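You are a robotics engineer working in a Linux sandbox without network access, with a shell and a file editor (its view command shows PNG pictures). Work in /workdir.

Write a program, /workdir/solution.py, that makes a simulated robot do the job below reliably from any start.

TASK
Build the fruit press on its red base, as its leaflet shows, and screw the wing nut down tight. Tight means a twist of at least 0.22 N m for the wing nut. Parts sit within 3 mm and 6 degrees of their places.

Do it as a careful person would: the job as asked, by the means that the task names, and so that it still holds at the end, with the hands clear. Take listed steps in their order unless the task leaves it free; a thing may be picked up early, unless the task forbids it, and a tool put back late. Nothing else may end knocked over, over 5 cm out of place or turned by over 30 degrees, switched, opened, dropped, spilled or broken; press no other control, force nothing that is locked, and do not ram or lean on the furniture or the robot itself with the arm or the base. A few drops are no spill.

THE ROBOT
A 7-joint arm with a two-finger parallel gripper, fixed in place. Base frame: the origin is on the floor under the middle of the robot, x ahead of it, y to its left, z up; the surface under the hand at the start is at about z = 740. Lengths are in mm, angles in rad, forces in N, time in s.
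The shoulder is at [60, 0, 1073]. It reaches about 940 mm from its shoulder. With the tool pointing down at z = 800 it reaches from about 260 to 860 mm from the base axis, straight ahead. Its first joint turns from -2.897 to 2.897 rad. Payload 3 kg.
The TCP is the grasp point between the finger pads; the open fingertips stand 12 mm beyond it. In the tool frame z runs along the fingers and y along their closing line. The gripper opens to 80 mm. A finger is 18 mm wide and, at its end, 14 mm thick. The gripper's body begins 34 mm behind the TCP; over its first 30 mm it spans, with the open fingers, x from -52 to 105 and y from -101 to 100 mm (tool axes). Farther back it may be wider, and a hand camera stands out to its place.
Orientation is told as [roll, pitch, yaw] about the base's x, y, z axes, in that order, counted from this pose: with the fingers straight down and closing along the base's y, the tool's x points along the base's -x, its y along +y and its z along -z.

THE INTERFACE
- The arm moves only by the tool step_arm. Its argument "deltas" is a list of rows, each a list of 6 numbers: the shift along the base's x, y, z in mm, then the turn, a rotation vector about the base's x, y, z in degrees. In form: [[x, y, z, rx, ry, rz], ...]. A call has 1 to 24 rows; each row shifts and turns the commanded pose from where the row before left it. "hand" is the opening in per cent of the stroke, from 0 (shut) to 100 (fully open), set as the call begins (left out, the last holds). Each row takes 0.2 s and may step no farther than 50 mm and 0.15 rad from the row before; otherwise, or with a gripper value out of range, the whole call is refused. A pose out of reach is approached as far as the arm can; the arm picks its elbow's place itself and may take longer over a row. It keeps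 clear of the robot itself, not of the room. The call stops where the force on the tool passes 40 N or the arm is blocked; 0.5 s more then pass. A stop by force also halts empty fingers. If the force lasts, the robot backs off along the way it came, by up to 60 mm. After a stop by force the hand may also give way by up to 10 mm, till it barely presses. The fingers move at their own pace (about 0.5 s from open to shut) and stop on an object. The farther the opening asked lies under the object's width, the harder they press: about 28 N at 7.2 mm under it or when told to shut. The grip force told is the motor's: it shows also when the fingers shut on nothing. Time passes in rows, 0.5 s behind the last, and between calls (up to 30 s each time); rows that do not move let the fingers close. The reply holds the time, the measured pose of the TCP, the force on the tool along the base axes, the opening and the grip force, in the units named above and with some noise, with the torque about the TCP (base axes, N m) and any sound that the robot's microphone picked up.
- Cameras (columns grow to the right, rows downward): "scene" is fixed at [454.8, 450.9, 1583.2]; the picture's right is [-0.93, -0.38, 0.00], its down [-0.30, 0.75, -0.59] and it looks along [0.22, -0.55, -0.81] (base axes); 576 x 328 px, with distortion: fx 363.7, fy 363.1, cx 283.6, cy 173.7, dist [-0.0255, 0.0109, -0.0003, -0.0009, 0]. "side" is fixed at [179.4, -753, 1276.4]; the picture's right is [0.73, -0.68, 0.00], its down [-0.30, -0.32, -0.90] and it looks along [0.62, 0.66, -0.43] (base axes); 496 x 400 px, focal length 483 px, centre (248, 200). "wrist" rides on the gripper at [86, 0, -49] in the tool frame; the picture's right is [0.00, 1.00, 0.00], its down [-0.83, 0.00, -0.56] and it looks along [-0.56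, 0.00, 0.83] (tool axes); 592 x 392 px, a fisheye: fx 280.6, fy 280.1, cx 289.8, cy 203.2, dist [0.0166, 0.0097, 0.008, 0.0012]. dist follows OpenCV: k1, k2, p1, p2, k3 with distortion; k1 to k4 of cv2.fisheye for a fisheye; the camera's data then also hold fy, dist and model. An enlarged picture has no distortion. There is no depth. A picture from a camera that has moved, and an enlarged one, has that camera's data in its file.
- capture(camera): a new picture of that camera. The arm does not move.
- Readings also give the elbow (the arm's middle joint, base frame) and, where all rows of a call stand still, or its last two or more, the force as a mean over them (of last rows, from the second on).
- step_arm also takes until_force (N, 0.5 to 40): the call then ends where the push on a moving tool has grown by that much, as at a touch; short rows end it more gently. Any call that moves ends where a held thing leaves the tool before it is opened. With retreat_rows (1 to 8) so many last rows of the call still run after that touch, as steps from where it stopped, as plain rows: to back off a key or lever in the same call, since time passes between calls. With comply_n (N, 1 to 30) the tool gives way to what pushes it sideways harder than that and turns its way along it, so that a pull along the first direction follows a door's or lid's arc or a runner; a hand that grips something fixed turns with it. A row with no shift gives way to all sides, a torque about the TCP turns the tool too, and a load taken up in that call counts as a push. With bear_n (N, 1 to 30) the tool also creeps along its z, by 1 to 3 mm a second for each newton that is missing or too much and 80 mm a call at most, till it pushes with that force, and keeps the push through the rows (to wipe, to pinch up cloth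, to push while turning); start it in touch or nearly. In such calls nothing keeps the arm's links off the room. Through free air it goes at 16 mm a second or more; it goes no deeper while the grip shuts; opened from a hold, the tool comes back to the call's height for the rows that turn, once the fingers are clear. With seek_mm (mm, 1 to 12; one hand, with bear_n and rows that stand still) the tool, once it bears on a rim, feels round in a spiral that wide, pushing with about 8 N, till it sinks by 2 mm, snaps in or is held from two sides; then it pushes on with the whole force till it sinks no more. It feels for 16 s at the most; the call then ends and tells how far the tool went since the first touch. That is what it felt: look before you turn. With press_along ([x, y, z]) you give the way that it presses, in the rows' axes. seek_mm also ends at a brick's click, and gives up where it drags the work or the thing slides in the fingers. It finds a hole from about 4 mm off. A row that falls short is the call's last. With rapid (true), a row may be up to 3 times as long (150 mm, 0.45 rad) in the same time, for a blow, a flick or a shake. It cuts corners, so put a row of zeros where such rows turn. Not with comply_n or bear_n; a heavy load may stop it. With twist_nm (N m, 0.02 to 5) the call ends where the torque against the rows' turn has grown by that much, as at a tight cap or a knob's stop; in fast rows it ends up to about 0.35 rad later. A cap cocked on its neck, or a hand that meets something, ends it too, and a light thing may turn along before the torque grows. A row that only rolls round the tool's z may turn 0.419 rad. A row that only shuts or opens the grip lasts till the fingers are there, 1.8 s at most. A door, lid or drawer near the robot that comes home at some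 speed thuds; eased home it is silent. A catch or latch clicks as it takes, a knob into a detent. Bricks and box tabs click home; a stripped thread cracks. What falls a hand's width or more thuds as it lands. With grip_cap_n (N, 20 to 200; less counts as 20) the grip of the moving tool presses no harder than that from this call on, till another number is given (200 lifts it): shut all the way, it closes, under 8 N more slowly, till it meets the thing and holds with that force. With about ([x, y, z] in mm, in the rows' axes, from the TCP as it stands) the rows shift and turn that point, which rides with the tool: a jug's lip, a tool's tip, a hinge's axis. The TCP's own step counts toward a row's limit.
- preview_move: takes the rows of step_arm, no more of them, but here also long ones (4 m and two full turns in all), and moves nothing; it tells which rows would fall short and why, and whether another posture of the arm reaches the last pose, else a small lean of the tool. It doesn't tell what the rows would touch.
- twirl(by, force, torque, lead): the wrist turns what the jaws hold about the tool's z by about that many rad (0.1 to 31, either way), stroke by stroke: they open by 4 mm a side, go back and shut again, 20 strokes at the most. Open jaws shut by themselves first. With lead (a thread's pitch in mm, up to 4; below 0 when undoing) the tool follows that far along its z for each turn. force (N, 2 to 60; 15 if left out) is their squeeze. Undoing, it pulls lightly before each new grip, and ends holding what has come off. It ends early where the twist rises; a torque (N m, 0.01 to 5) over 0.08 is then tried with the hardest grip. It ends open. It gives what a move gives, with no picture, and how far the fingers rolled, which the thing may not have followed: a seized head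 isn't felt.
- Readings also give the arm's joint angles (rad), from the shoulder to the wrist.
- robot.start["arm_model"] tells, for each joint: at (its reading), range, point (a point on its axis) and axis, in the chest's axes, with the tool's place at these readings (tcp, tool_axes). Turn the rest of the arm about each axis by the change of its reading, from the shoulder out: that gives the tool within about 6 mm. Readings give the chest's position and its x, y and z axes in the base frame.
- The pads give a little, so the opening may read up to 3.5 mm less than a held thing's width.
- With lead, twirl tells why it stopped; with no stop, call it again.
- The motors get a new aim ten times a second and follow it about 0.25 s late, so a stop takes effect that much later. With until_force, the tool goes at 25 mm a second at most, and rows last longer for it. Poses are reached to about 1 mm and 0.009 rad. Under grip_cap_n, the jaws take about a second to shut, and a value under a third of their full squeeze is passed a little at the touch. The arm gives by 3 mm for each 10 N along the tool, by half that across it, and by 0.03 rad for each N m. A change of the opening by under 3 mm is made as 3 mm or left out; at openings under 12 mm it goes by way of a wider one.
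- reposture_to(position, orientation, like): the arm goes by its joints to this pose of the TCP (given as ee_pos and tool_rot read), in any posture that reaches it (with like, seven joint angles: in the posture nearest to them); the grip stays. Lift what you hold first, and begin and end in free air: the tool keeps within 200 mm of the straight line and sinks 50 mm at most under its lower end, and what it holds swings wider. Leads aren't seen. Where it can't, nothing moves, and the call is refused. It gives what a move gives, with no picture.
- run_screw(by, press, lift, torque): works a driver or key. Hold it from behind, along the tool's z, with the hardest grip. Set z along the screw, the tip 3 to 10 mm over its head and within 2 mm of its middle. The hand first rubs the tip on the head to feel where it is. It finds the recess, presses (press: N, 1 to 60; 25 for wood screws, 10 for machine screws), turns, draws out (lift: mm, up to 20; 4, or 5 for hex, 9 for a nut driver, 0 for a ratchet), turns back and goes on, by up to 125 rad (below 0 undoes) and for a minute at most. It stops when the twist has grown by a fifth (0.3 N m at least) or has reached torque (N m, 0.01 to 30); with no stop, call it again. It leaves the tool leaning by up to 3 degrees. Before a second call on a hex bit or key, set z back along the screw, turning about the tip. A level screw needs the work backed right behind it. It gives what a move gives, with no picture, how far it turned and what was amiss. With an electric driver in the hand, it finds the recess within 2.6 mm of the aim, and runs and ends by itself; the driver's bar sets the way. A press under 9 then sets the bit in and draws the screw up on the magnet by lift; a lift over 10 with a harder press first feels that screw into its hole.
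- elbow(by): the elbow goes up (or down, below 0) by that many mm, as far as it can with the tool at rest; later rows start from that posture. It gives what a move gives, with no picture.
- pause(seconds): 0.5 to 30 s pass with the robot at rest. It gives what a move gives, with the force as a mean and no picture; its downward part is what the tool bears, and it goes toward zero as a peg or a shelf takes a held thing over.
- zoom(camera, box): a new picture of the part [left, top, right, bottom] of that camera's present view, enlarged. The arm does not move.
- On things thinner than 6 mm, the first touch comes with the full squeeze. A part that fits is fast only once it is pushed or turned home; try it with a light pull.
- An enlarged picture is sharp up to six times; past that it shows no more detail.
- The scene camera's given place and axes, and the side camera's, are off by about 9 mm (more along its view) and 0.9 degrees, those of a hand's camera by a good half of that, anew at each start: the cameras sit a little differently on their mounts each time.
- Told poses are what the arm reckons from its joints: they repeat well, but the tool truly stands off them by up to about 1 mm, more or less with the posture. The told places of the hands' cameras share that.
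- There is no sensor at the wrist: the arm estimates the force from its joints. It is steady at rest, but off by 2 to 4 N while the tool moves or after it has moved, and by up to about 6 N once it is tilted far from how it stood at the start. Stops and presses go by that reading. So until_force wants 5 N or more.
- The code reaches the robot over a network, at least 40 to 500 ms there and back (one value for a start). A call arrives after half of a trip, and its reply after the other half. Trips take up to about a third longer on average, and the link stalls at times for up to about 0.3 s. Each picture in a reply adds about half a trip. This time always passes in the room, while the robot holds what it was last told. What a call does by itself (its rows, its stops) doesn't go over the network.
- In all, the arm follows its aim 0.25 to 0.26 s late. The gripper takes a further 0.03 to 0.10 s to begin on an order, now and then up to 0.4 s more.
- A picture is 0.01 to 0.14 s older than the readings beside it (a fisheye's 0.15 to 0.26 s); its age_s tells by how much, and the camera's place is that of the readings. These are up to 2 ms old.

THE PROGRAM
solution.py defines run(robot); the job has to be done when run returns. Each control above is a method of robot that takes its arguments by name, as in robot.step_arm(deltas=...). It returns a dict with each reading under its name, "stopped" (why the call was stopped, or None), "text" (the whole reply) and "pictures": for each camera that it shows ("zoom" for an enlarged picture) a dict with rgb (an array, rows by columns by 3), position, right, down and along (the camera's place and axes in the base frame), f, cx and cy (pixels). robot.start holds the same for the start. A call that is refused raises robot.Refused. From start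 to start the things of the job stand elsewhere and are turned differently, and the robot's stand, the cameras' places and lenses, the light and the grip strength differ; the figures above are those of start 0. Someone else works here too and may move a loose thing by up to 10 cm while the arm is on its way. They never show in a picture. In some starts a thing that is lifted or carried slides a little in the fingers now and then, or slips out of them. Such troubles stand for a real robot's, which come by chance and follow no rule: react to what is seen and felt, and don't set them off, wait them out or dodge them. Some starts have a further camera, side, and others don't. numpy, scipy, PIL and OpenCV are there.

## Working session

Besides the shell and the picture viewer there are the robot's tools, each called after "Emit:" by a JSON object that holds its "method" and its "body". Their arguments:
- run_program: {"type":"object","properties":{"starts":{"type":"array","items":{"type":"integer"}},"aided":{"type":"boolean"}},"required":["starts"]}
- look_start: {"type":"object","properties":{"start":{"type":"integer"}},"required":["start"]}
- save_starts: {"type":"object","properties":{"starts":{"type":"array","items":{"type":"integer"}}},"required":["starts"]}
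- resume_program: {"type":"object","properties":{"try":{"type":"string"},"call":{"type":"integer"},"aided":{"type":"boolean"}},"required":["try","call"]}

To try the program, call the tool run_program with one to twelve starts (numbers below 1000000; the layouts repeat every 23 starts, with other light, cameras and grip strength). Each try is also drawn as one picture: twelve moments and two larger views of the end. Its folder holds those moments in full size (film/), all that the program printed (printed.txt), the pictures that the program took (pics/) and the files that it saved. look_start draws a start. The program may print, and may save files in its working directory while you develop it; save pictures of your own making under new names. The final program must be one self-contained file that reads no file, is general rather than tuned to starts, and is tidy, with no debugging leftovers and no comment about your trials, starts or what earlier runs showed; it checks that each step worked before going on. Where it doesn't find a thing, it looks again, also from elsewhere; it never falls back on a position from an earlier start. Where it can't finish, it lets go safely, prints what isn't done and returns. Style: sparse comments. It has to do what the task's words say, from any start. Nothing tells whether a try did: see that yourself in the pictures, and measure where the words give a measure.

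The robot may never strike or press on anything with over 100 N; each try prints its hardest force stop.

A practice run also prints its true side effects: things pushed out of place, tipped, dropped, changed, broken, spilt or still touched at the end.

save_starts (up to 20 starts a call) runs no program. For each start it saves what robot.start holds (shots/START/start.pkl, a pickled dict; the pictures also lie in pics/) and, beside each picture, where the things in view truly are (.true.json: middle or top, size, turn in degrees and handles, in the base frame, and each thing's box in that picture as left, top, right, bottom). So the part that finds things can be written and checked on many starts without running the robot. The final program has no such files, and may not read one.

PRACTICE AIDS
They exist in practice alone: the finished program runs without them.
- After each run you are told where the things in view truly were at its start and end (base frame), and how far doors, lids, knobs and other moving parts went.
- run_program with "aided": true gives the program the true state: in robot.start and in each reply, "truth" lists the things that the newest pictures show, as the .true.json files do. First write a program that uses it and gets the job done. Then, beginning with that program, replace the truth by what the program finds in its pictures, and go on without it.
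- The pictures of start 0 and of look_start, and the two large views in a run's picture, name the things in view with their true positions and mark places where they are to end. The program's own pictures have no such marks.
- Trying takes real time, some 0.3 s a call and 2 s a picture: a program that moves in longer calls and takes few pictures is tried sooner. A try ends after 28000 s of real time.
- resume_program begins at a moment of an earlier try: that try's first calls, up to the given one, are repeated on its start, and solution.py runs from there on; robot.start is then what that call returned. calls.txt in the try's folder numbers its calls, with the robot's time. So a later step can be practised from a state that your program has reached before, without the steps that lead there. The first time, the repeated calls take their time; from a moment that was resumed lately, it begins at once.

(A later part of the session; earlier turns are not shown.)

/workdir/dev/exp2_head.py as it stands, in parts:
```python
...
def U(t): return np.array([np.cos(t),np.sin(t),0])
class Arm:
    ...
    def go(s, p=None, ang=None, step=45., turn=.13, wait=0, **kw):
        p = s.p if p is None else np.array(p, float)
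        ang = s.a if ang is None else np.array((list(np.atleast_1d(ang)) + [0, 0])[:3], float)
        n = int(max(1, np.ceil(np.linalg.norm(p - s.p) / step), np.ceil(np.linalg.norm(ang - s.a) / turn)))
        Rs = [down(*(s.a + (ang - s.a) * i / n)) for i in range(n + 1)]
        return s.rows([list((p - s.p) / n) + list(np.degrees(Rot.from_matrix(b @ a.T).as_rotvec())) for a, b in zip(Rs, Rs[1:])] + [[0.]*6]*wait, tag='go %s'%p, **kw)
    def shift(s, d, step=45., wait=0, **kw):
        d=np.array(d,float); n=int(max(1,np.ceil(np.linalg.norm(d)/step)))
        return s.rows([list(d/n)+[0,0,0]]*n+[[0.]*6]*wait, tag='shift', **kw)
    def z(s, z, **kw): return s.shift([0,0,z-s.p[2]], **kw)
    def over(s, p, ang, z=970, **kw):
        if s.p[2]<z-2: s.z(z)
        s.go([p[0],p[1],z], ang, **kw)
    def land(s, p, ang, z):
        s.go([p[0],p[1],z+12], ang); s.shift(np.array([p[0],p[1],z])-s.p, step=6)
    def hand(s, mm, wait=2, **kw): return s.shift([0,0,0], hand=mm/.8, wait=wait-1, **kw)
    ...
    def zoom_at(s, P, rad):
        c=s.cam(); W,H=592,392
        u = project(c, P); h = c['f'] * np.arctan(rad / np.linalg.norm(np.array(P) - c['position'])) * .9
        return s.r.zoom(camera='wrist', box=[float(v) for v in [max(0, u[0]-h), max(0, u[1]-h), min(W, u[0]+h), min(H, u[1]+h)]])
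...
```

View /workdir/pics/m1.png

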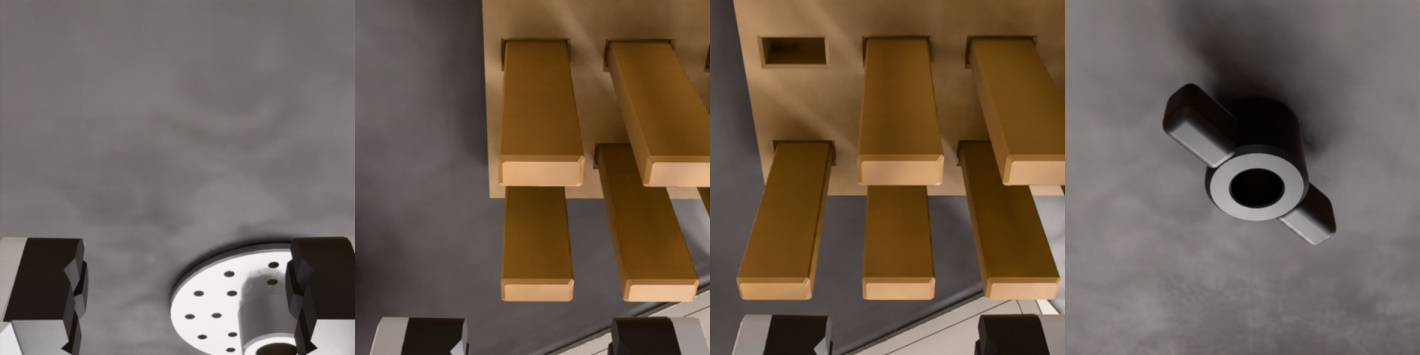

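Emit:
{"method": "run_program", "body": {"starts": [1], "aided": true}}

```text
start 1: the program ran to its end; ended at 319 s after 235 calls; force stops 0; side effects: none; picture: runs/010_start1/film.png
truly, at the start (base frame, mm): oak stave middle [688.0, 187.0, 788.0], turned 145.0 degrees; oak stave middle [666.0, 156.0, 788.0], turned 145.0 degrees; oak stave middle [644.0, 124.0, 788.0], turned 145.0 degrees; oak stave middle [622.0, 93.0, 788.0], turned 145.0 degrees; oak stave middle [600.0, 62.0, 788.0], turned 145.0 degrees; oak stave middle [726.0, 160.0, 788.0], turned 145.0 degrees; oak stave middle [704.0, 129.0, 788.0], turned 145.0 degrees; oak stave middle [682.0, 98.0, 788.0], turned 145.0 degrees; oak stave middle [660.0, 67.0, 788.0], turned 145.0 degrees; oak stave middle [638.0, 36.0, 788.0], turned 145.0 degrees; strainer plate middle [379.0, -283.0, 748.0], turned -81.0 degrees; pressing plate middle [558.0, -309.0, 753.0], turned -76.0 degrees; pressing block middle [655.0, -457.0, 752.0], turned -127.0 degrees; pressing block middle [717.0, -210.0, 752.0], turned -154.0 degrees; thrust collar middle [518.0, -473.0, 744.0], turned -103.0 degrees; top hoop middle [407.0, -99.0, 746.0], turned 172.0 degrees
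truly, at the end (base frame, mm): oak stave middle [688.0, 187.0, 788.0], turned 145.0 degrees; oak stave middle [666.0, 156.0, 788.0], turned 145.0 degrees; oak stave middle [644.0, 124.0, 788.0], turned 145.0 degrees; oak stave middle [622.0, 93.0, 788.0], turned 145.0 degrees; oak stave middle [600.0, 62.0, 788.0], turned 145.0 degrees; oak stave middle [726.0, 160.0, 788.0], turned 145.0 degrees; oak stave middle [704.0, 129.0, 788.0], turned 145.0 degrees; oak stave middle [682.0, 98.0, 788.0], turned 145.0 degrees; oak stave middle [660.0, 67.0, 788.0], turned 145.0 degrees; oak stave middle [638.0, 36.0, 788.0], turned 145.0 degrees; strainer plate middle [379.0, -283.0, 748.0], turned -81.0 degrees; pressing plate middle [558.0, -309.0, 753.0], turned -76.0 degrees; pressing block middle [655.0, -457.0, 752.0], turned -127.0 degrees; pressing block middle [717.0, -210.0, 752.0], turned -154.0 degrees; thrust collar middle [518.0, -473.0, 744.0], turned -103.0 degrees; top hoop middle [407.0, -99.0, 746.0], turned 172.0 degrees
2,  0.3 |   0.4,  0.4 |
A   0.3,  0.3 |   0.4,  0.2 |  -0.5, -0.4 |  -0.0, -0.1 |   0.1, -0.1 |   0.2,  0.6 |  -0.0,  0.1 |   0.2,  0.1 |   0.3,  0.0 |
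A   0.6, -0.5 |   0.1,  0.7 |   0.3, -0.6 |  -0.2,  0.5 |  -0.4, -1.0 |   0.4,  0.4 |  -0.5, -0.0 |  -0.2, -0.1 |   0.1,  0.4 |
B   0.4,  0.4 |   0.4,  0.3 |   0.2,  0.1 |   0.2,  0.1 |   0.5,  0.3 |  -0.3, -0.5 |  -0.3,  1.0 |  -0.0,  1.1 |  -0.3,  0.9 |
B  -0.4,  0.1 |   0.6,  0.8 |   0.2, -0.7 |  -0.0,  0.4 |  -0.4,  0.2 |   0.3, -0.6 |  -0.6,  0.2 |   0.1,  0.4 |  -0.2,  0.4 |
B  -0.8,  0.7 |   0.0,  0.1 |  -0.1,  0.4 |  -0.1,  0.3 |   0.4, -0.4 |   0.0, -0.2 |  -0.2,  0.0 |   0.0, -0.2 |   0.2,  0.0 |
B   0.3,  1.0 |  -0.1, -0.7 |   0.2,  0.6 |  -0.1,  0.2 |  -0.0,  0.4 |   0.7, -0.4 |  -0.1,  0.2 |   0.1,  0.2 |  -0.2, -0.2 |
B   0.7,  0.6 |  -0.1,  0.1 |   0.1,  0.1 |   0.2,  0.2 |   0.1,  0.3 |  -0.1,  0.2 |   0.3,  0.3 |   0.3, -0.8 |   0.4, -0.5 |
B   0.1, -1.0 |  -0.1, -1.1 |   0.1,  0.3 |   0.2,  0.4 |   0.3, -0.8 |  -0.2, -0.3 |  -0.4,  0.3 |   0.2,  0.4 |   0.3,  0.2 |
C   0.3,  0.2 |   0.2,  0.1 |  -0.6, -0.5 |   0.5,  0.5 |  -0.3, -0.3 |   0.6,  0.5 |  -0.9, -0.7 |  -0.5, -0.5 |  -0.3, -0.1 |
C   0.1,  0.2 |   0.0,  0.2 |   0.0,  0.3 |   0.4, -0.6 |  -0.2,  0.4 |   0.1,  0.3 |   0.0, -0.0 |   0.1, -0.9 |   0.1, -0.6 |
C  -0.0,  0.3 |   0.1,  0.1 |   0.1,  0.0 |   0.2,  0.2 |  -0.5, -0.4 |   0.4,  0.2 |   0.5,  0.1 |  -0.1, -0.1 |   0.2,  0.1 |
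C   0.5,  0.5 |  -0.4, -0.2 |   0.3,  0.6 |  -0.5, -0.3 |  -0.1,  0.2 |   0.0, -0.0 |   0.3, -0.1 |   0.3, -0.5 |   0.1, -0.4 |
C   0.2, -0.5 |  -0.4,  0.1 |   0.3, -0.8 |   0.4,  0.8 |  -0.3, -0.0 |  -0.2, -0.1 |  -0.7, -0.1 |  -0.3, -0.0 |   0.0,  0.4 |
C  -0.5,  0.2 |   0.9, -0.2 |  -0.9, -0.1 |   0.9, -0.3 |  -0.1,  0.6 |  -0.4, -0.1 |   0.3,  0.5 |   0.6,  0.0 |   0.5, -0.2 |
D   0.3,  0.5 |  -0.1,  0.1 |  -0.8, -0.2 |   0.5,  0.9 |  -0.1, -0.7 |   0.3, -0.2 |   0.1, -0.5 |  -0.2, -0.1 |
D  -0.5, -0.0 |  -0.5,  0.3 |  -0.2,  0.5 |   0.3, -0.3 |   0.4, -0.1 |   0.3, -0.4 |   0.6, -0.3 |   0.2, -0.6 |
D   0.7, -0.3 |   0.1, -0.1 |  -0.0, -0.2 |   0.3,  0.0 |  -0.7,  0.3 |  -0.1, -0.2 |  -0.0, -0.4 |   0.1, -0.2 |
D  -0.7,  0.1 |  -0.3,  0.2 |  -0.4, -0.4 |   0.4, -0.1 |   0.5,  0.3 |  -0.9,  0.1 |  -0.9,  0.2 |  -0.6, -0.0 |
D   0.3,  0.3 |  -0.4, -0.3 |   0.1, -0.0 |  -0.1, -0.2 |   0.1, -0.1 |   0.1, -0.2 |   0.2, -0.1 |   0.3,  0.1 |
D   0.6,  0.1 |   0.1,  0.6 |   0.0, -0.3 |  -0.5, -0.1 |   0.2,  0.1 |   0.2,  0.2 |   0.2,  0.2 |  -0.2,  0.1 |
```

```bash
cd /workdir; cat dev/exp2_head.py > solution.py; cat >> solution.py <<'E'
def main(a):
    import io, contextlib
    K=np.array([663.9,111.1,0]); t=U(2.531); w=U(2.531+np.pi/2); yaw=2.531-np.pi
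    for name,j,op,offs in (('end',0,26,np.arange(-.6,2.9,.35)),('mid',2,24,np.arange(-1.75,1.8,.35))):
      P=K+23*t+w*38*(2-j)
      with contextlib.redirect_stdout(io.StringIO()):
        a.over(P,yaw,hand=op/.8); a.go(P+[0,0,870],yaw)
      a.zoom_at(P+[0,0,831],50)
      for o in offs:
        with contextlib.redirect_stdout(io.StringIO()):
            Q=P+w*o+[0,0,846]
            for i in range(5):
                a.shift((Q-a.p)*.8)
                if abs((Q-a.p)@w)<.2 and abs(Q-a.p).max()<1: break
            p0=a.p
            r=a.shift([0,0,-11],step=2,until_force=6)
        print(name,'op',r['opening'],'off %.2f -> %.2f'%((p0-P)@w,(a.p-P)@w),'z',a.p[2],'F',np.round(np.array(r['contact_force'])@np.array([w,t,[0,0,1]]).T,1),bool(r['stopped']))
        with contextlib.redirect_stdout(io.StringIO()): a.z(848)
      a.z(870); a.zoom_at(P+[0,0,831],50)
    P=K-23*t
    for o in (1.6,-1.6):
        a.over(P,yaw,z=860); a.go(P+w*o+[0,0,845],yaw); a.go(P+w*o+[0,0,845],yaw)
        r=a.shift([0,0,0],wait=3,bear_n=6,seek_mm=3); print((a.p-P)@w,(a.p-P)@t); a.z(860)
E
```

```text
(no output)
```

Emit:
{"method": "run_program", "body": {"starts": [1], "aided": true}}

```text
start 1: the program ran to its end; ended at 188 s after 130 calls; force stops 0; side effects: none; picture: runs/011_start1/film.png
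truly, at the start (base frame, mm): oak stave middle [688.0, 187.0, 788.0], turned 145.0 degrees; oak stave middle [666.0, 156.0, 788.0], turned 145.0 degrees; oak stave middle [644.0, 124.0, 788.0], turned 145.0 degrees; oak stave middle [622.0, 93.0, 788.0], turned 145.0 degrees; oak stave middle [600.0, 62.0, 788.0], turned 145.0 degrees; oak stave middle [726.0, 160.0, 788.0], turned 145.0 degrees; oak stave middle [704.0, 129.0, 788.0], turned 145.0 degrees; oak stave middle [682.0, 98.0, 788.0], turned 145.0 degrees; oak stave middle [660.0, 67.0, 788.0], turned 145.0 degrees; oak stave middle [638.0, 36.0, 788.0], turned 145.0 degrees; strainer plate middle [379.0, -283.0, 748.0], turned -81.0 degrees; pressing plate middle [558.0, -309.0, 753.0], turned -76.0 degrees; pressing block middle [655.0, -457.0, 752.0], turned -127.0 degrees; pressing block middle [717.0, -210.0, 752.0], turned -154.0 degrees; thrust collar middle [518.0, -473.0, 744.0], turned -103.0 degrees; top hoop middle [407.0, -99.0, 746.0], turned 172.0 degrees
truly, at the end (base frame, mm): oak stave middle [688.0, 186.0, 788.0], turned 145.0 degrees; oak stave middle [666.0, 155.0, 788.0], turned 145.0 degrees; oak stave middle [644.0, 124.0, 788.0], turned 145.0 degrees; oak stave middle [622.0, 93.0, 788.0], turned 145.0 degrees; oak stave middle [600.0, 62.0, 788.0], turned 145.0 degrees; oak stave middle [725.0, 159.0, 788.0], turned 145.0 degrees; oak stave middle [704.0, 129.0, 788.0], turned 145.0 degrees; oak stave middle [682.0, 98.0, 788.0], turned 145.0 degrees; oak stave middle [660.0, 67.0, 788.0], turned 145.0 degrees; oak stave middle [637.0, 35.0, 788.0], turned 145.0 degrees; strainer plate middle [379.0, -283.0, 748.0], turned -81.0 degrees; pressing plate middle [558.0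, -309.0, 753.0], turned -76.0 degrees; pressing block middle [655.0, -457.0, 752.0], turned -127.0 degrees; pressing block middle [717.0, -210.0, 752.0], turned -154.0 degrees; thrust collar middle [518.0, -473.0, 744.0], turned -103.0 degrees; top hoop middle [407.0, -99.0, 746.0], turned 172.0 degrees
 [-1.2  0.7 -1. ] True
shift at [599.8  59.5 870.3] [-0.611, 0.0, 0.004] F [0.4, -1.3, -1.9] [0.08, -0.18, -0.11] op 26.2 0.1 t 71.1
mid op 23.2 off -1.84 -> -1.51 z 843.0 F [-0.6  0.2  1. ] True
mid op 23.2 off -1.35 -> -1.99 z 843.1 F [-0.5 -1.  -0.2] True
mid op 23.2 off -1.17 -> -1.40 z 842.8 F [-0.6 -0.5  0.9] True
mid op 23.2 off -0.67 -> -0.41 z 834.7 F [ 1.  -1.2  0. ] False
mid op 23.2 off 0.23 -> -0.04 z 834.4 F [-0.2 -1.5  0. ] False
mid op 23.2 off 0.73 -> 0.88 z 834.7 F [-0.9 -0.7 -0.5] False
mid op 23.2 off 0.49 -> 0.69 z 834.9 F [-1.1 -0.5 -0.8] False
mid op 23.2 off 0.64 -> 0.86 z 835.1 F [-0.3 -1.4  0. ] False
mid op 23.2 off 1.04 -> 1.04 z 834.9 F [-0.3 -1.   0.2] False
mid op 23.2 off 1.44 -> 0.91 z 843.6 F [-0.4 -0.8 -1.4] True
mid op 23.2 off 1.81 -> 1.68 z 843.4 F [-1.2 -0.8 -1.3] True
shift at [643.3 123.2 870.7] [-0.615, -0.002, 0.007] F [0.9, 0.3, -1.6] [-0.08, -0.04, -0.05] op 23.2 0.0 t 153.1
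go [682.74  97.91 860.  ] at [683.5  97.8 859.5] [-0.604, 0.001, -0.002] F [0.9, 0.9, -2.5] [-0.1, 0.01, -0.11] op 23.2 0.1 t 155.0
go [681.83  96.6  845.  ] at [681.5  96.3 845.9] [-0.614, -0.002, -0.002] F [-0.2, -1.2, -0.2] [0.13, -0.17, 0.03] op 23.2 0.1 t 156.1
go [681.83  96.6  845.  ] at [682.4  96.6 843.8] [-0.614, 0.0, -0.002] F [0.0, -1.6, -1.4] [0.11, -0.15, 0.07] op 23.2 0.1 t 157.2
   NOTE ['the tool went since the first touch: [0.8, 0.1, -12.4]', 'stopped in row 4: it sank and bears again, or is held from two sides; the commanded pose is now the measured one']
shift at [683.2  97.4 799.5] [-0.614, -0.002, 0.005] F [-0.8, 0.4, 1.2] [-0.07, -0.06, -0.07] op 22.4 0.0 t 164.6
0.1588092115399546 -0.6675892231197149
shift at [682.7  97.1 859.2] [-0.613, -0.004, 0.003] F [1.0, -0.7, -0.9] [0.13, 0.12, 0.04] op 23.2 0.1 t 165.9
go [682.74  97.91 860.  ] at [683.7  97.7 860.3] [-0.614, -0.004, 0.003] F [0.6, -0.6, -0.7] [0.11, 0.12, 0.03] op 23.2 0.0 t 167.1
go [683.66  99.22 845.  ] at [683.2  99.6 845.8] [-0.606, 0.009, -0.004] F [1.2, -0.7, 0.1] [0.17, 0.19, 0.08] op 23.2 0.0 t 168.4
go [683.66  99.22 845.  ] at [683.9  99.  844.4] [-0.615, -0.002, 0.004] F [0.7, 0.4, -0.5] [0.13, 0.24, 0.05] op 23.2 0.0 t 169.5
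   NOTE ['the tool went since the first touch: [-0.3, -1.7, -0.1]']
shift at [684.2  96.9 843.5] [-0.625, -0.004, 0.0] F [0.9, 0.6, 4.9] [0.02, 0.14, 0.13] op 23.2 0.1 t 187.0
-0.00488973428435774 -1.7735741484853407
shift at [683.7  96.3 857. ] [-0.614, -0.005, 0.0] F [1.1, -0.4, -2.5] [0.21, 0.06, -0.1] op 23.2 0.0 t 188.2
```

```bash
cd /workdir; cut -c1-260 runs/011_start1/printed.txt
```

```text
end op 26.2 off -0.24 -> -0.62 z 843.5 F [ 0.4 -0.9  0. ] True
end op 26.0 off -0.37 -> -0.15 z 842.9 F [-0.5  0.1  0.3] True
end op 26.2 off -0.08 -> -0.19 z 843.4 F [ 0.4 -1.   0.5] True
end op 26.2 off 1.44 -> 1.16 z 835.4 F [-1.9  0.4 -1.1] False
end op 26.2 off 0.66 -> 0.41 z 842.7 F [ 0.4  0.1 -0.3] True
end op 26.2 off 1.28 -> 1.14 z 835.8 F [-0.7  0.6  0.2] False
end op 26.2 off 1.36 -> 1.11 z 835.7 F [-0.4  0.3 -0.2] False
end op 26.2 off 2.11 -> 2.03 z 835.1 F [-0.1 -0.1  0.5] False
end op 26.2 off 2.24 -> 2.00 z 835.0 F [-2.  -0.2  1.3] False
end op 26.2 off 2.36 -> 2.54 z 843.3 F [-1.2  0.7 -1. ] True
shift at [599.8  59.5 870.3] [-0.611, 0.0, 0.004] F [0.4, -1.3, -1.9] [0.08, -0.18, -0.11] op 26.2 0.1 t 71.1
mid op 23.2 off -1.84 -> -1.51 z 843.0 F [-0.6  0.2  1. ] True
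mid op 23.2 off -1.35 -> -1.99 z 843.1 F [-0.5 -1.  -0.2] True
mid op 23.2 off -1.17 -> -1.40 z 842.8 F [-0.6 -0.5  0.9] True
mid op 23.2 off -0.67 -> -0.41 z 834.7 F [ 1.  -1.2  0. ] False
mid op 23.2 off 0.23 -> -0.04 z 834.4 F [-0.2 -1.5  0. ] False
mid op 23.2 off 0.73 -> 0.88 z 834.7 F [-0.9 -0.7 -0.5] False
mid op 23.2 off 0.49 -> 0.69 z 834.9 F [-1.1 -0.5 -0.8] False
mid op 23.2 off 0.64 -> 0.86 z 835.1 F [-0.3 -1.4  0. ] False
mid op 23.2 off 1.04 -> 1.04 z 834.9 F [-0.3 -1.   0.2] False
mid op 23.2 off 1.44 -> 0.91 z 843.6 F [-0.4 -0.8 -1.4] True
mid op 23.2 off 1.81 -> 1.68 z 843.4 F [-1.2 -0.8 -1.3] True
shift at [643.3 123.2 870.7] [-0.615, -0.002, 0.007] F [0.9, 0.3, -1.6] [-0.08, -0.04, -0.05] op 23.2 0.0 t 153.1
go [682.74  97.91 860.  ] at [683.5  97.8 859.5] [-0.604, 0.001, -0.002] F [0.9, 0.9, -2.5] [-0.1, 0.01, -0.11] op 23.2 0.1 t 155.0
go [681.83  96.6  845.  ] at [681.5  96.3 845.9] [-0.614, -0.002, -0.002] F [-0.2, -1.2, -0.2] [0.13, -0.17, 0.03] op 23.2 0.1 t 156.1
go [681.83  96.6  845.  ] at [682.4  96.6 843.8] [-0.614, 0.0, -0.002] F [0.0, -1.6, -1.4] [0.11, -0.15, 0.07] op 23.2 0.1 t 157.2
   NOTE ['the tool went since the first touch: [0.8, 0.1, -12.4]', 'stopped in row 4: it sank and bears again, or is held from two sides; the commanded pose is now the measured one']
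shift at [683.2  97.4 799.5] [-0.614, -0.002, 0.005] F [-0.8, 0.4, 1.2] [-0.07, -0.06, -0.07] op 22.4 0.0 t 164.6
0.1588092115399546 -0.6675892231197149
shift at [682.7  97.1 859.2] [-0.613, -0.004, 0.003] F [1.0, -0.7, -0.9] [0.13, 0.12, 0.04] op 23.2 0.1 t 165.9
go [682.74  97.91 860.  ] at [683.7  97.7 860.3] [-0.614, -0.004, 0.003] F [0.6, -0.6, -0.7] [0.11, 0.12, 0.03] op 23.2 0.0 t 167.1
go [683.66  99.22 845.  ] at [683.2  99.6 845.8] [-0.606, 0.009, -0.004] F [1.2, -0.7, 0.1] [0.17, 0.19, 0.08] op 23.2 0.0 t 168.4
go [683.66  99.22 845.  ] at [683.9  99.  844.4] [-0.615, -0.002, 0.004] F [0.7, 0.4, -0.5] [0.13, 0.24, 0.05] op 23.2 0.0 t 169.5
   NOTE ['the tool went since the first touch: [-0.3, -1.7, -0.1]']
shift at [684.2  96.9 843.5] [-0.625, -0.004, 0.0] F [0.9, 0.6, 4.9] [0.02, 0.14, 0.13] op 23.2 0.1 t 187.0
-0.00488973428435774 -1.7735741484853407
shift at [683.7  96.3 857. ] [-0.614, -0.005, 0.0] F [1.1, -0.4, -2.5] [0.21, 0.06, -0.1] op 23.2 0.0 t 188.2
```

```bash
cd /workdir; cat dev/exp2_head.py > solution.py; cat >> solution.py <<'E'
def settle(a,Q,axes,tol=.25):
    for i in range(6):
        e=Q-a.p
        if max(abs(e@w) for w in axes)<tol and abs(e).max()<.9: break
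        a.shift(e*.8)
def main(a):
    B = np.array([611.06,-150.34,784.2]); XY=np.eye(3)[:2]
    def ring(P,zg,op,name,yaw=0,pitch=0):
        a.over(P,yaw,hand=op/.8)
        for k in range(3):
            a.land(P,(yaw,pitch),zg+30)
            T=[np.array(t['centre']) for t in a.r.capture(camera='wrist')['truth'] if name in t['name'] and np.hypot(*(np.array(t['centre'])-B)[:2])>30]
            Q=min(T,key=lambda q:np.hypot(q[0]-P[0],q[1]-P[1])) if T else P
            if np.hypot(Q[0]-P[0],Q[1]-P[1])<3: break
            P=Q+[1,-.5,0]; print('MOVED',P)
        a.zoom_at([P[0],P[1],750],45); a.z(zg,step=8,until_force=8); a.hand(0); a.z(zg+40,step=10)
        a.over(B,(0,pitch),z=960); a.land(B,(0,pitch),930); a.zoom_at(a.p+[0,0,-10],45)
        a.z(873,step=3,until_force=8); a.hand(a.state['opening']+5); a.z(960); a.zoom_at(B+[0,0,50],70)
    a.over([717.8,-210.5],0.1,hand=100); a.land([717.8,-210.5],.1,790); a.z(758,step=8,until_force=8); a.hand(0); a.z(950); a.over([450,-380],0,z=950); a.land([450,-380],0,770); a.z(758,step=4,until_force=8); a.hand(70); a.z(900)
    ring([380.2,-284.1],756,40,'strainer')
    K=np.array([663.9,111.1,0]); t=U(2.531); w=U(2.531+np.pi/2); yaw=2.531-np.pi
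    for n,pk in enumerate([5,7,9,1,3,4,6,8,0,2]):
        g=14 if n<5 else 9; j=n%5
        P=K+(23 if n<5 else -23)*t+w*38*(2-j)
        a.over(P+w*1,yaw,hand=26/.8)
        a.go([*(P+w*1)[:2],870],yaw); a.zoom_at(P+[0,0,831],50)
        for o in (0,.9,-.9,1.8,-1.8):
            Q=P+w*(a.state['opening']/2-11.8+o)+[0,0,846]
            settle(a,Q,[w])
            if not a.z(831+12-g,step=2,until_force=6)['stopped']: break
            print('RETRY'); a.z(847)
        a.hand(0); a.z(860,step=6); a.z(1010)
        th=pk*np.pi/5; Q=B+46*U(th); y=(th-np.pi+2.1)%(2*np.pi)-2.1
        if y>3.2: y-=np.pi
        a.over(Q,y,z=1010); a.land(Q,y,784+85+12-g+5); a.zoom_at(a.p+[0,0,-35],62)
        a.z(857 if g>10 else 867.5,step=2,until_force=8); a.hand(26); a.z(900,step=10)
    a.over(B,0); a.zoom_at(B+[0,0,60],80); print([t for t in a.r.capture(camera='wrist')['truth'] if 'stave' in t['name']])
    ring([558.7,-309.5],765,50,'pressing plate')
    print([t for t in a.r.capture(camera='wrist')['truth'] if 'stave' in t['name']])
    H=np.array([408.1,-99.4,0])
    a.over(H+[0,46.5,0],0,hand=50)
    a.land(H+[0,46.5,0],0,775); a.z(757,step=8,until_force=8); a.hand(0); a.z(800,step=10)
    a.over(B+[0,46.5,0],0,z=960); a.land(B+[0,46.5,0],0,930); a.zoom_at(a.p+[0,-46,0],70); a.z(868,step=3,until_force=8); a.zoom_at(a.p+[0,-46,0],70); a.hand(24); a.z(960); a.over(B,0,hand=100); a.zoom_at(B+[0,0,70],70)
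    print([t for t in a.r.capture(camera='wrist')['truth'] if 'hoop' in t['name']])
    a.z(890); a.z(869,step=2,until_force=8)
    ring([655.9,-457.5],758,70,'block')
    ring([450,-380],758,70,'block')
    ring([518.8,-473.8],754,50,'collar')
    a.over([422.8,73.6],0,hand=100); a.go([422.8,73.6,800],0); a.zoom_at([422.8,73.6,755],50)
E
```

```text
(no output)
```

Emit:
{"method": "run_program", "body": {"starts": [1], "aided": true}}

```text
start 1: the program ran to its end; ended at 541 s after 324 calls; force stops 1, the hardest at 40 N; side effects: none; picture: runs/012_start1/film.png
truly, at the start (base frame, mm): oak stave middle [688.0, 187.0, 788.0], turned 145.0 degrees; oak stave middle [666.0, 156.0, 788.0], turned 145.0 degrees; oak stave middle [644.0, 124.0, 788.0], turned 145.0 degrees; oak stave middle [622.0, 93.0, 788.0], turned 145.0 degrees; oak stave middle [600.0, 62.0, 788.0], turned 145.0 degrees; oak stave middle [726.0, 160.0, 788.0], turned 145.0 degrees; oak stave middle [704.0, 129.0, 788.0], turned 145.0 degrees; oak stave middle [682.0, 98.0, 788.0], turned 145.0 degrees; oak stave middle [660.0, 67.0, 788.0], turned 145.0 degrees; oak stave middle [638.0, 36.0, 788.0], turned 145.0 degrees; strainer plate middle [379.0, -283.0, 748.0], turned -81.0 degrees; pressing plate middle [558.0, -309.0, 753.0], turned -76.0 degrees; pressing block middle [655.0, -457.0, 752.0], turned -127.0 degrees; pressing block middle [717.0, -210.0, 752.0], turned -154.0 degrees; thrust collar middle [518.0, -473.0, 744.0], turned -103.0 degrees; top hoop middle [407.0, -99.0, 746.0], turned 172.0 degrees
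truly, at the end (base frame, mm): oak stave middle [596.0, -106.0, 812.0], turned 108.0 degrees; oak stave middle [647.0, -123.0, 812.0], turned -144.0 degrees; oak stave middle [647.0, -177.0, 812.0], turned -36.0 degrees; oak stave middle [596.0, -193.0, 812.0], turned -108.0 degrees; oak stave middle [564.0, -150.0, 812.0], turned -180.0 degrees; oak stave middle [624.0, -106.0, 812.0], turned 72.0 degrees; oak stave middle [656.0, -150.0, 812.0], turned 0.0 degrees; oak stave middle [624.0, -194.0, 812.0], turned -72.0 degrees; oak stave middle [573.0, -177.0, 812.0], turned -144.0 degrees; oak stave middle [573.0, -123.0, 812.0], turned 144.0 degrees; strainer plate middle [610.0, -150.0, 778.0], turned -81.0 degrees; pressing plate middle [610.0, -150.0, 799.0], turned -76.0 degrees; pressing block middle [610.0, -150.0, 824.0], turned -127.0 degrees; pressing block middle [609.0, -151.0, 848.0], turned -161.0 degrees; thrust collar middle [611.0, -150.0, 864.0], turned -103.0 degrees; top hoop middle [488.0, -84.0, 746.0], turned 173.0 degrees
ops so far: 1, the hardest at 40 N']
shift at [ 518.5 -473.9  783.8] [-0.007, 0.005, -0.002] F [1.5, 0.8, -0.2] [-0.06, 0.05, 0.12] op 51.6 0.0 t 512.3
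   NOTE ['stops so far: 1, the hardest at 40 N']
shift at [ 518.  -473.8  754.3] [-0.007, 0.005, -0.002] F [1.4, 0.2, -0.3] [0.06, 0.06, 0.1] op 51.6 0.0 t 515.7
   NOTE ['stops so far: 1, the hardest at 40 N']
shift at [ 518.1 -473.5  754.1] [-0.007, 0.005, -0.002] F [1.4, 0.3, -0.3] [0.05, 0.07, 0.09] op 28.6 22.9 t 517.2
   NOTE ['stops so far: 1, the hardest at 40 N']
shift at [ 518.2 -473.7  794. ] [-0.007, 0.005, -0.002] F [0.6, 1.2, -3.4] [-0.05, -0.09, -0.04] op 28.6 23.5 t 518.9
   NOTE ['stops so far: 1, the hardest at 40 N']
shift at [ 518.3 -473.   960.4] [-0.007, 0.005, -0.002] F [0.3, -0.3, -1.6] [0.11, 0.2, 0.05] op 28.6 23.1 t 520.7
   NOTE ['stops so far: 1, the hardest at 40 N']
go [ 611.06 -150.34  960.  ] at [ 610.8 -151.2  960.1] [0.0, 0.0, -0.004] F [0.1, -0.1, -3.1] [-0.05, -0.16, -0.06] op 28.6 22.4 t 523.2
   NOTE ['stops so far: 1, the hardest at 40 N']
go [ 611.06 -150.34  942.  ] at [ 611.8 -150.9  941.9] [0.0, -0.005, 0.004] F [0.8, 0.3, -0.2] [-0.02, 0.13, 0.01] op 28.6 22.7 t 524.4
   NOTE ['stops so far: 1, the hardest at 40 N']
shift at [ 610.7 -150.3  929.7] [0.002, -0.004, 0.002] F [0.1, 0.3, -0.4] [-0.16, 0.01, 0.06] op 28.6 23.3 t 525.7
   NOTE ['stops so far: 1, the hardest at 40 N', "stopped in row 19: the force on the tool changed by as much as was asked; the commanded pose now lies on the row's line, as far along as the tool got"]
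shift at [ 610.5 -150.1  874.1] [0.002, -0.004, 0.002] F [0.2, 0.6, 1.8] [-0.17, -0.11, 0.19] op 28.6 23.3 t 531.3
   NOTE ['stops so far: 1, the hardest at 40 N']
shift at [ 610.4 -150.1  874.1] [0.002, -0.004, 0.002] F [0.2, 0.5, 1.9] [-0.17, -0.1, 0.19] op 33.6 0.1 t 532.9
   NOTE ['stops so far: 1, the hardest at 40 N']
shift at [ 610.7 -150.1  959.6] [0.002, -0.005, 0.002] F [1.4, 0.0, -0.5] [0.11, 0.1, 0.11] op 33.6 0.0 t 534.2
   NOTE ['stops so far: 1, the hardest at 40 N']
shift at [ 610.5 -150.   970. ] [0.002, -0.004, 0.002] F [0.3, -0.2, -1.9] [-0.03, -0.08, -0.01] op 33.6 0.0 t 535.9
   NOTE ['stops so far: 1, the hardest at 40 N']
go [422.8  73.6 970. ] at [422.5  73.9 970.2] [0.0, -0.007, 0.0] F [1.1, -0.7, -1.4] [0.29, -0.06, -0.15] op 80.0 0.1 t 538.2
   NOTE ['stops so far: 1, the hardest at 40 N']
go [422.8  73.6 800. ] at [424.   72.6 800.1] [0.0, 0.009, 0.002] F [-0.1, 0.4, -0.7] [0.11, -0.06, 0.04] op 80.0 0.1 t 539.9
```

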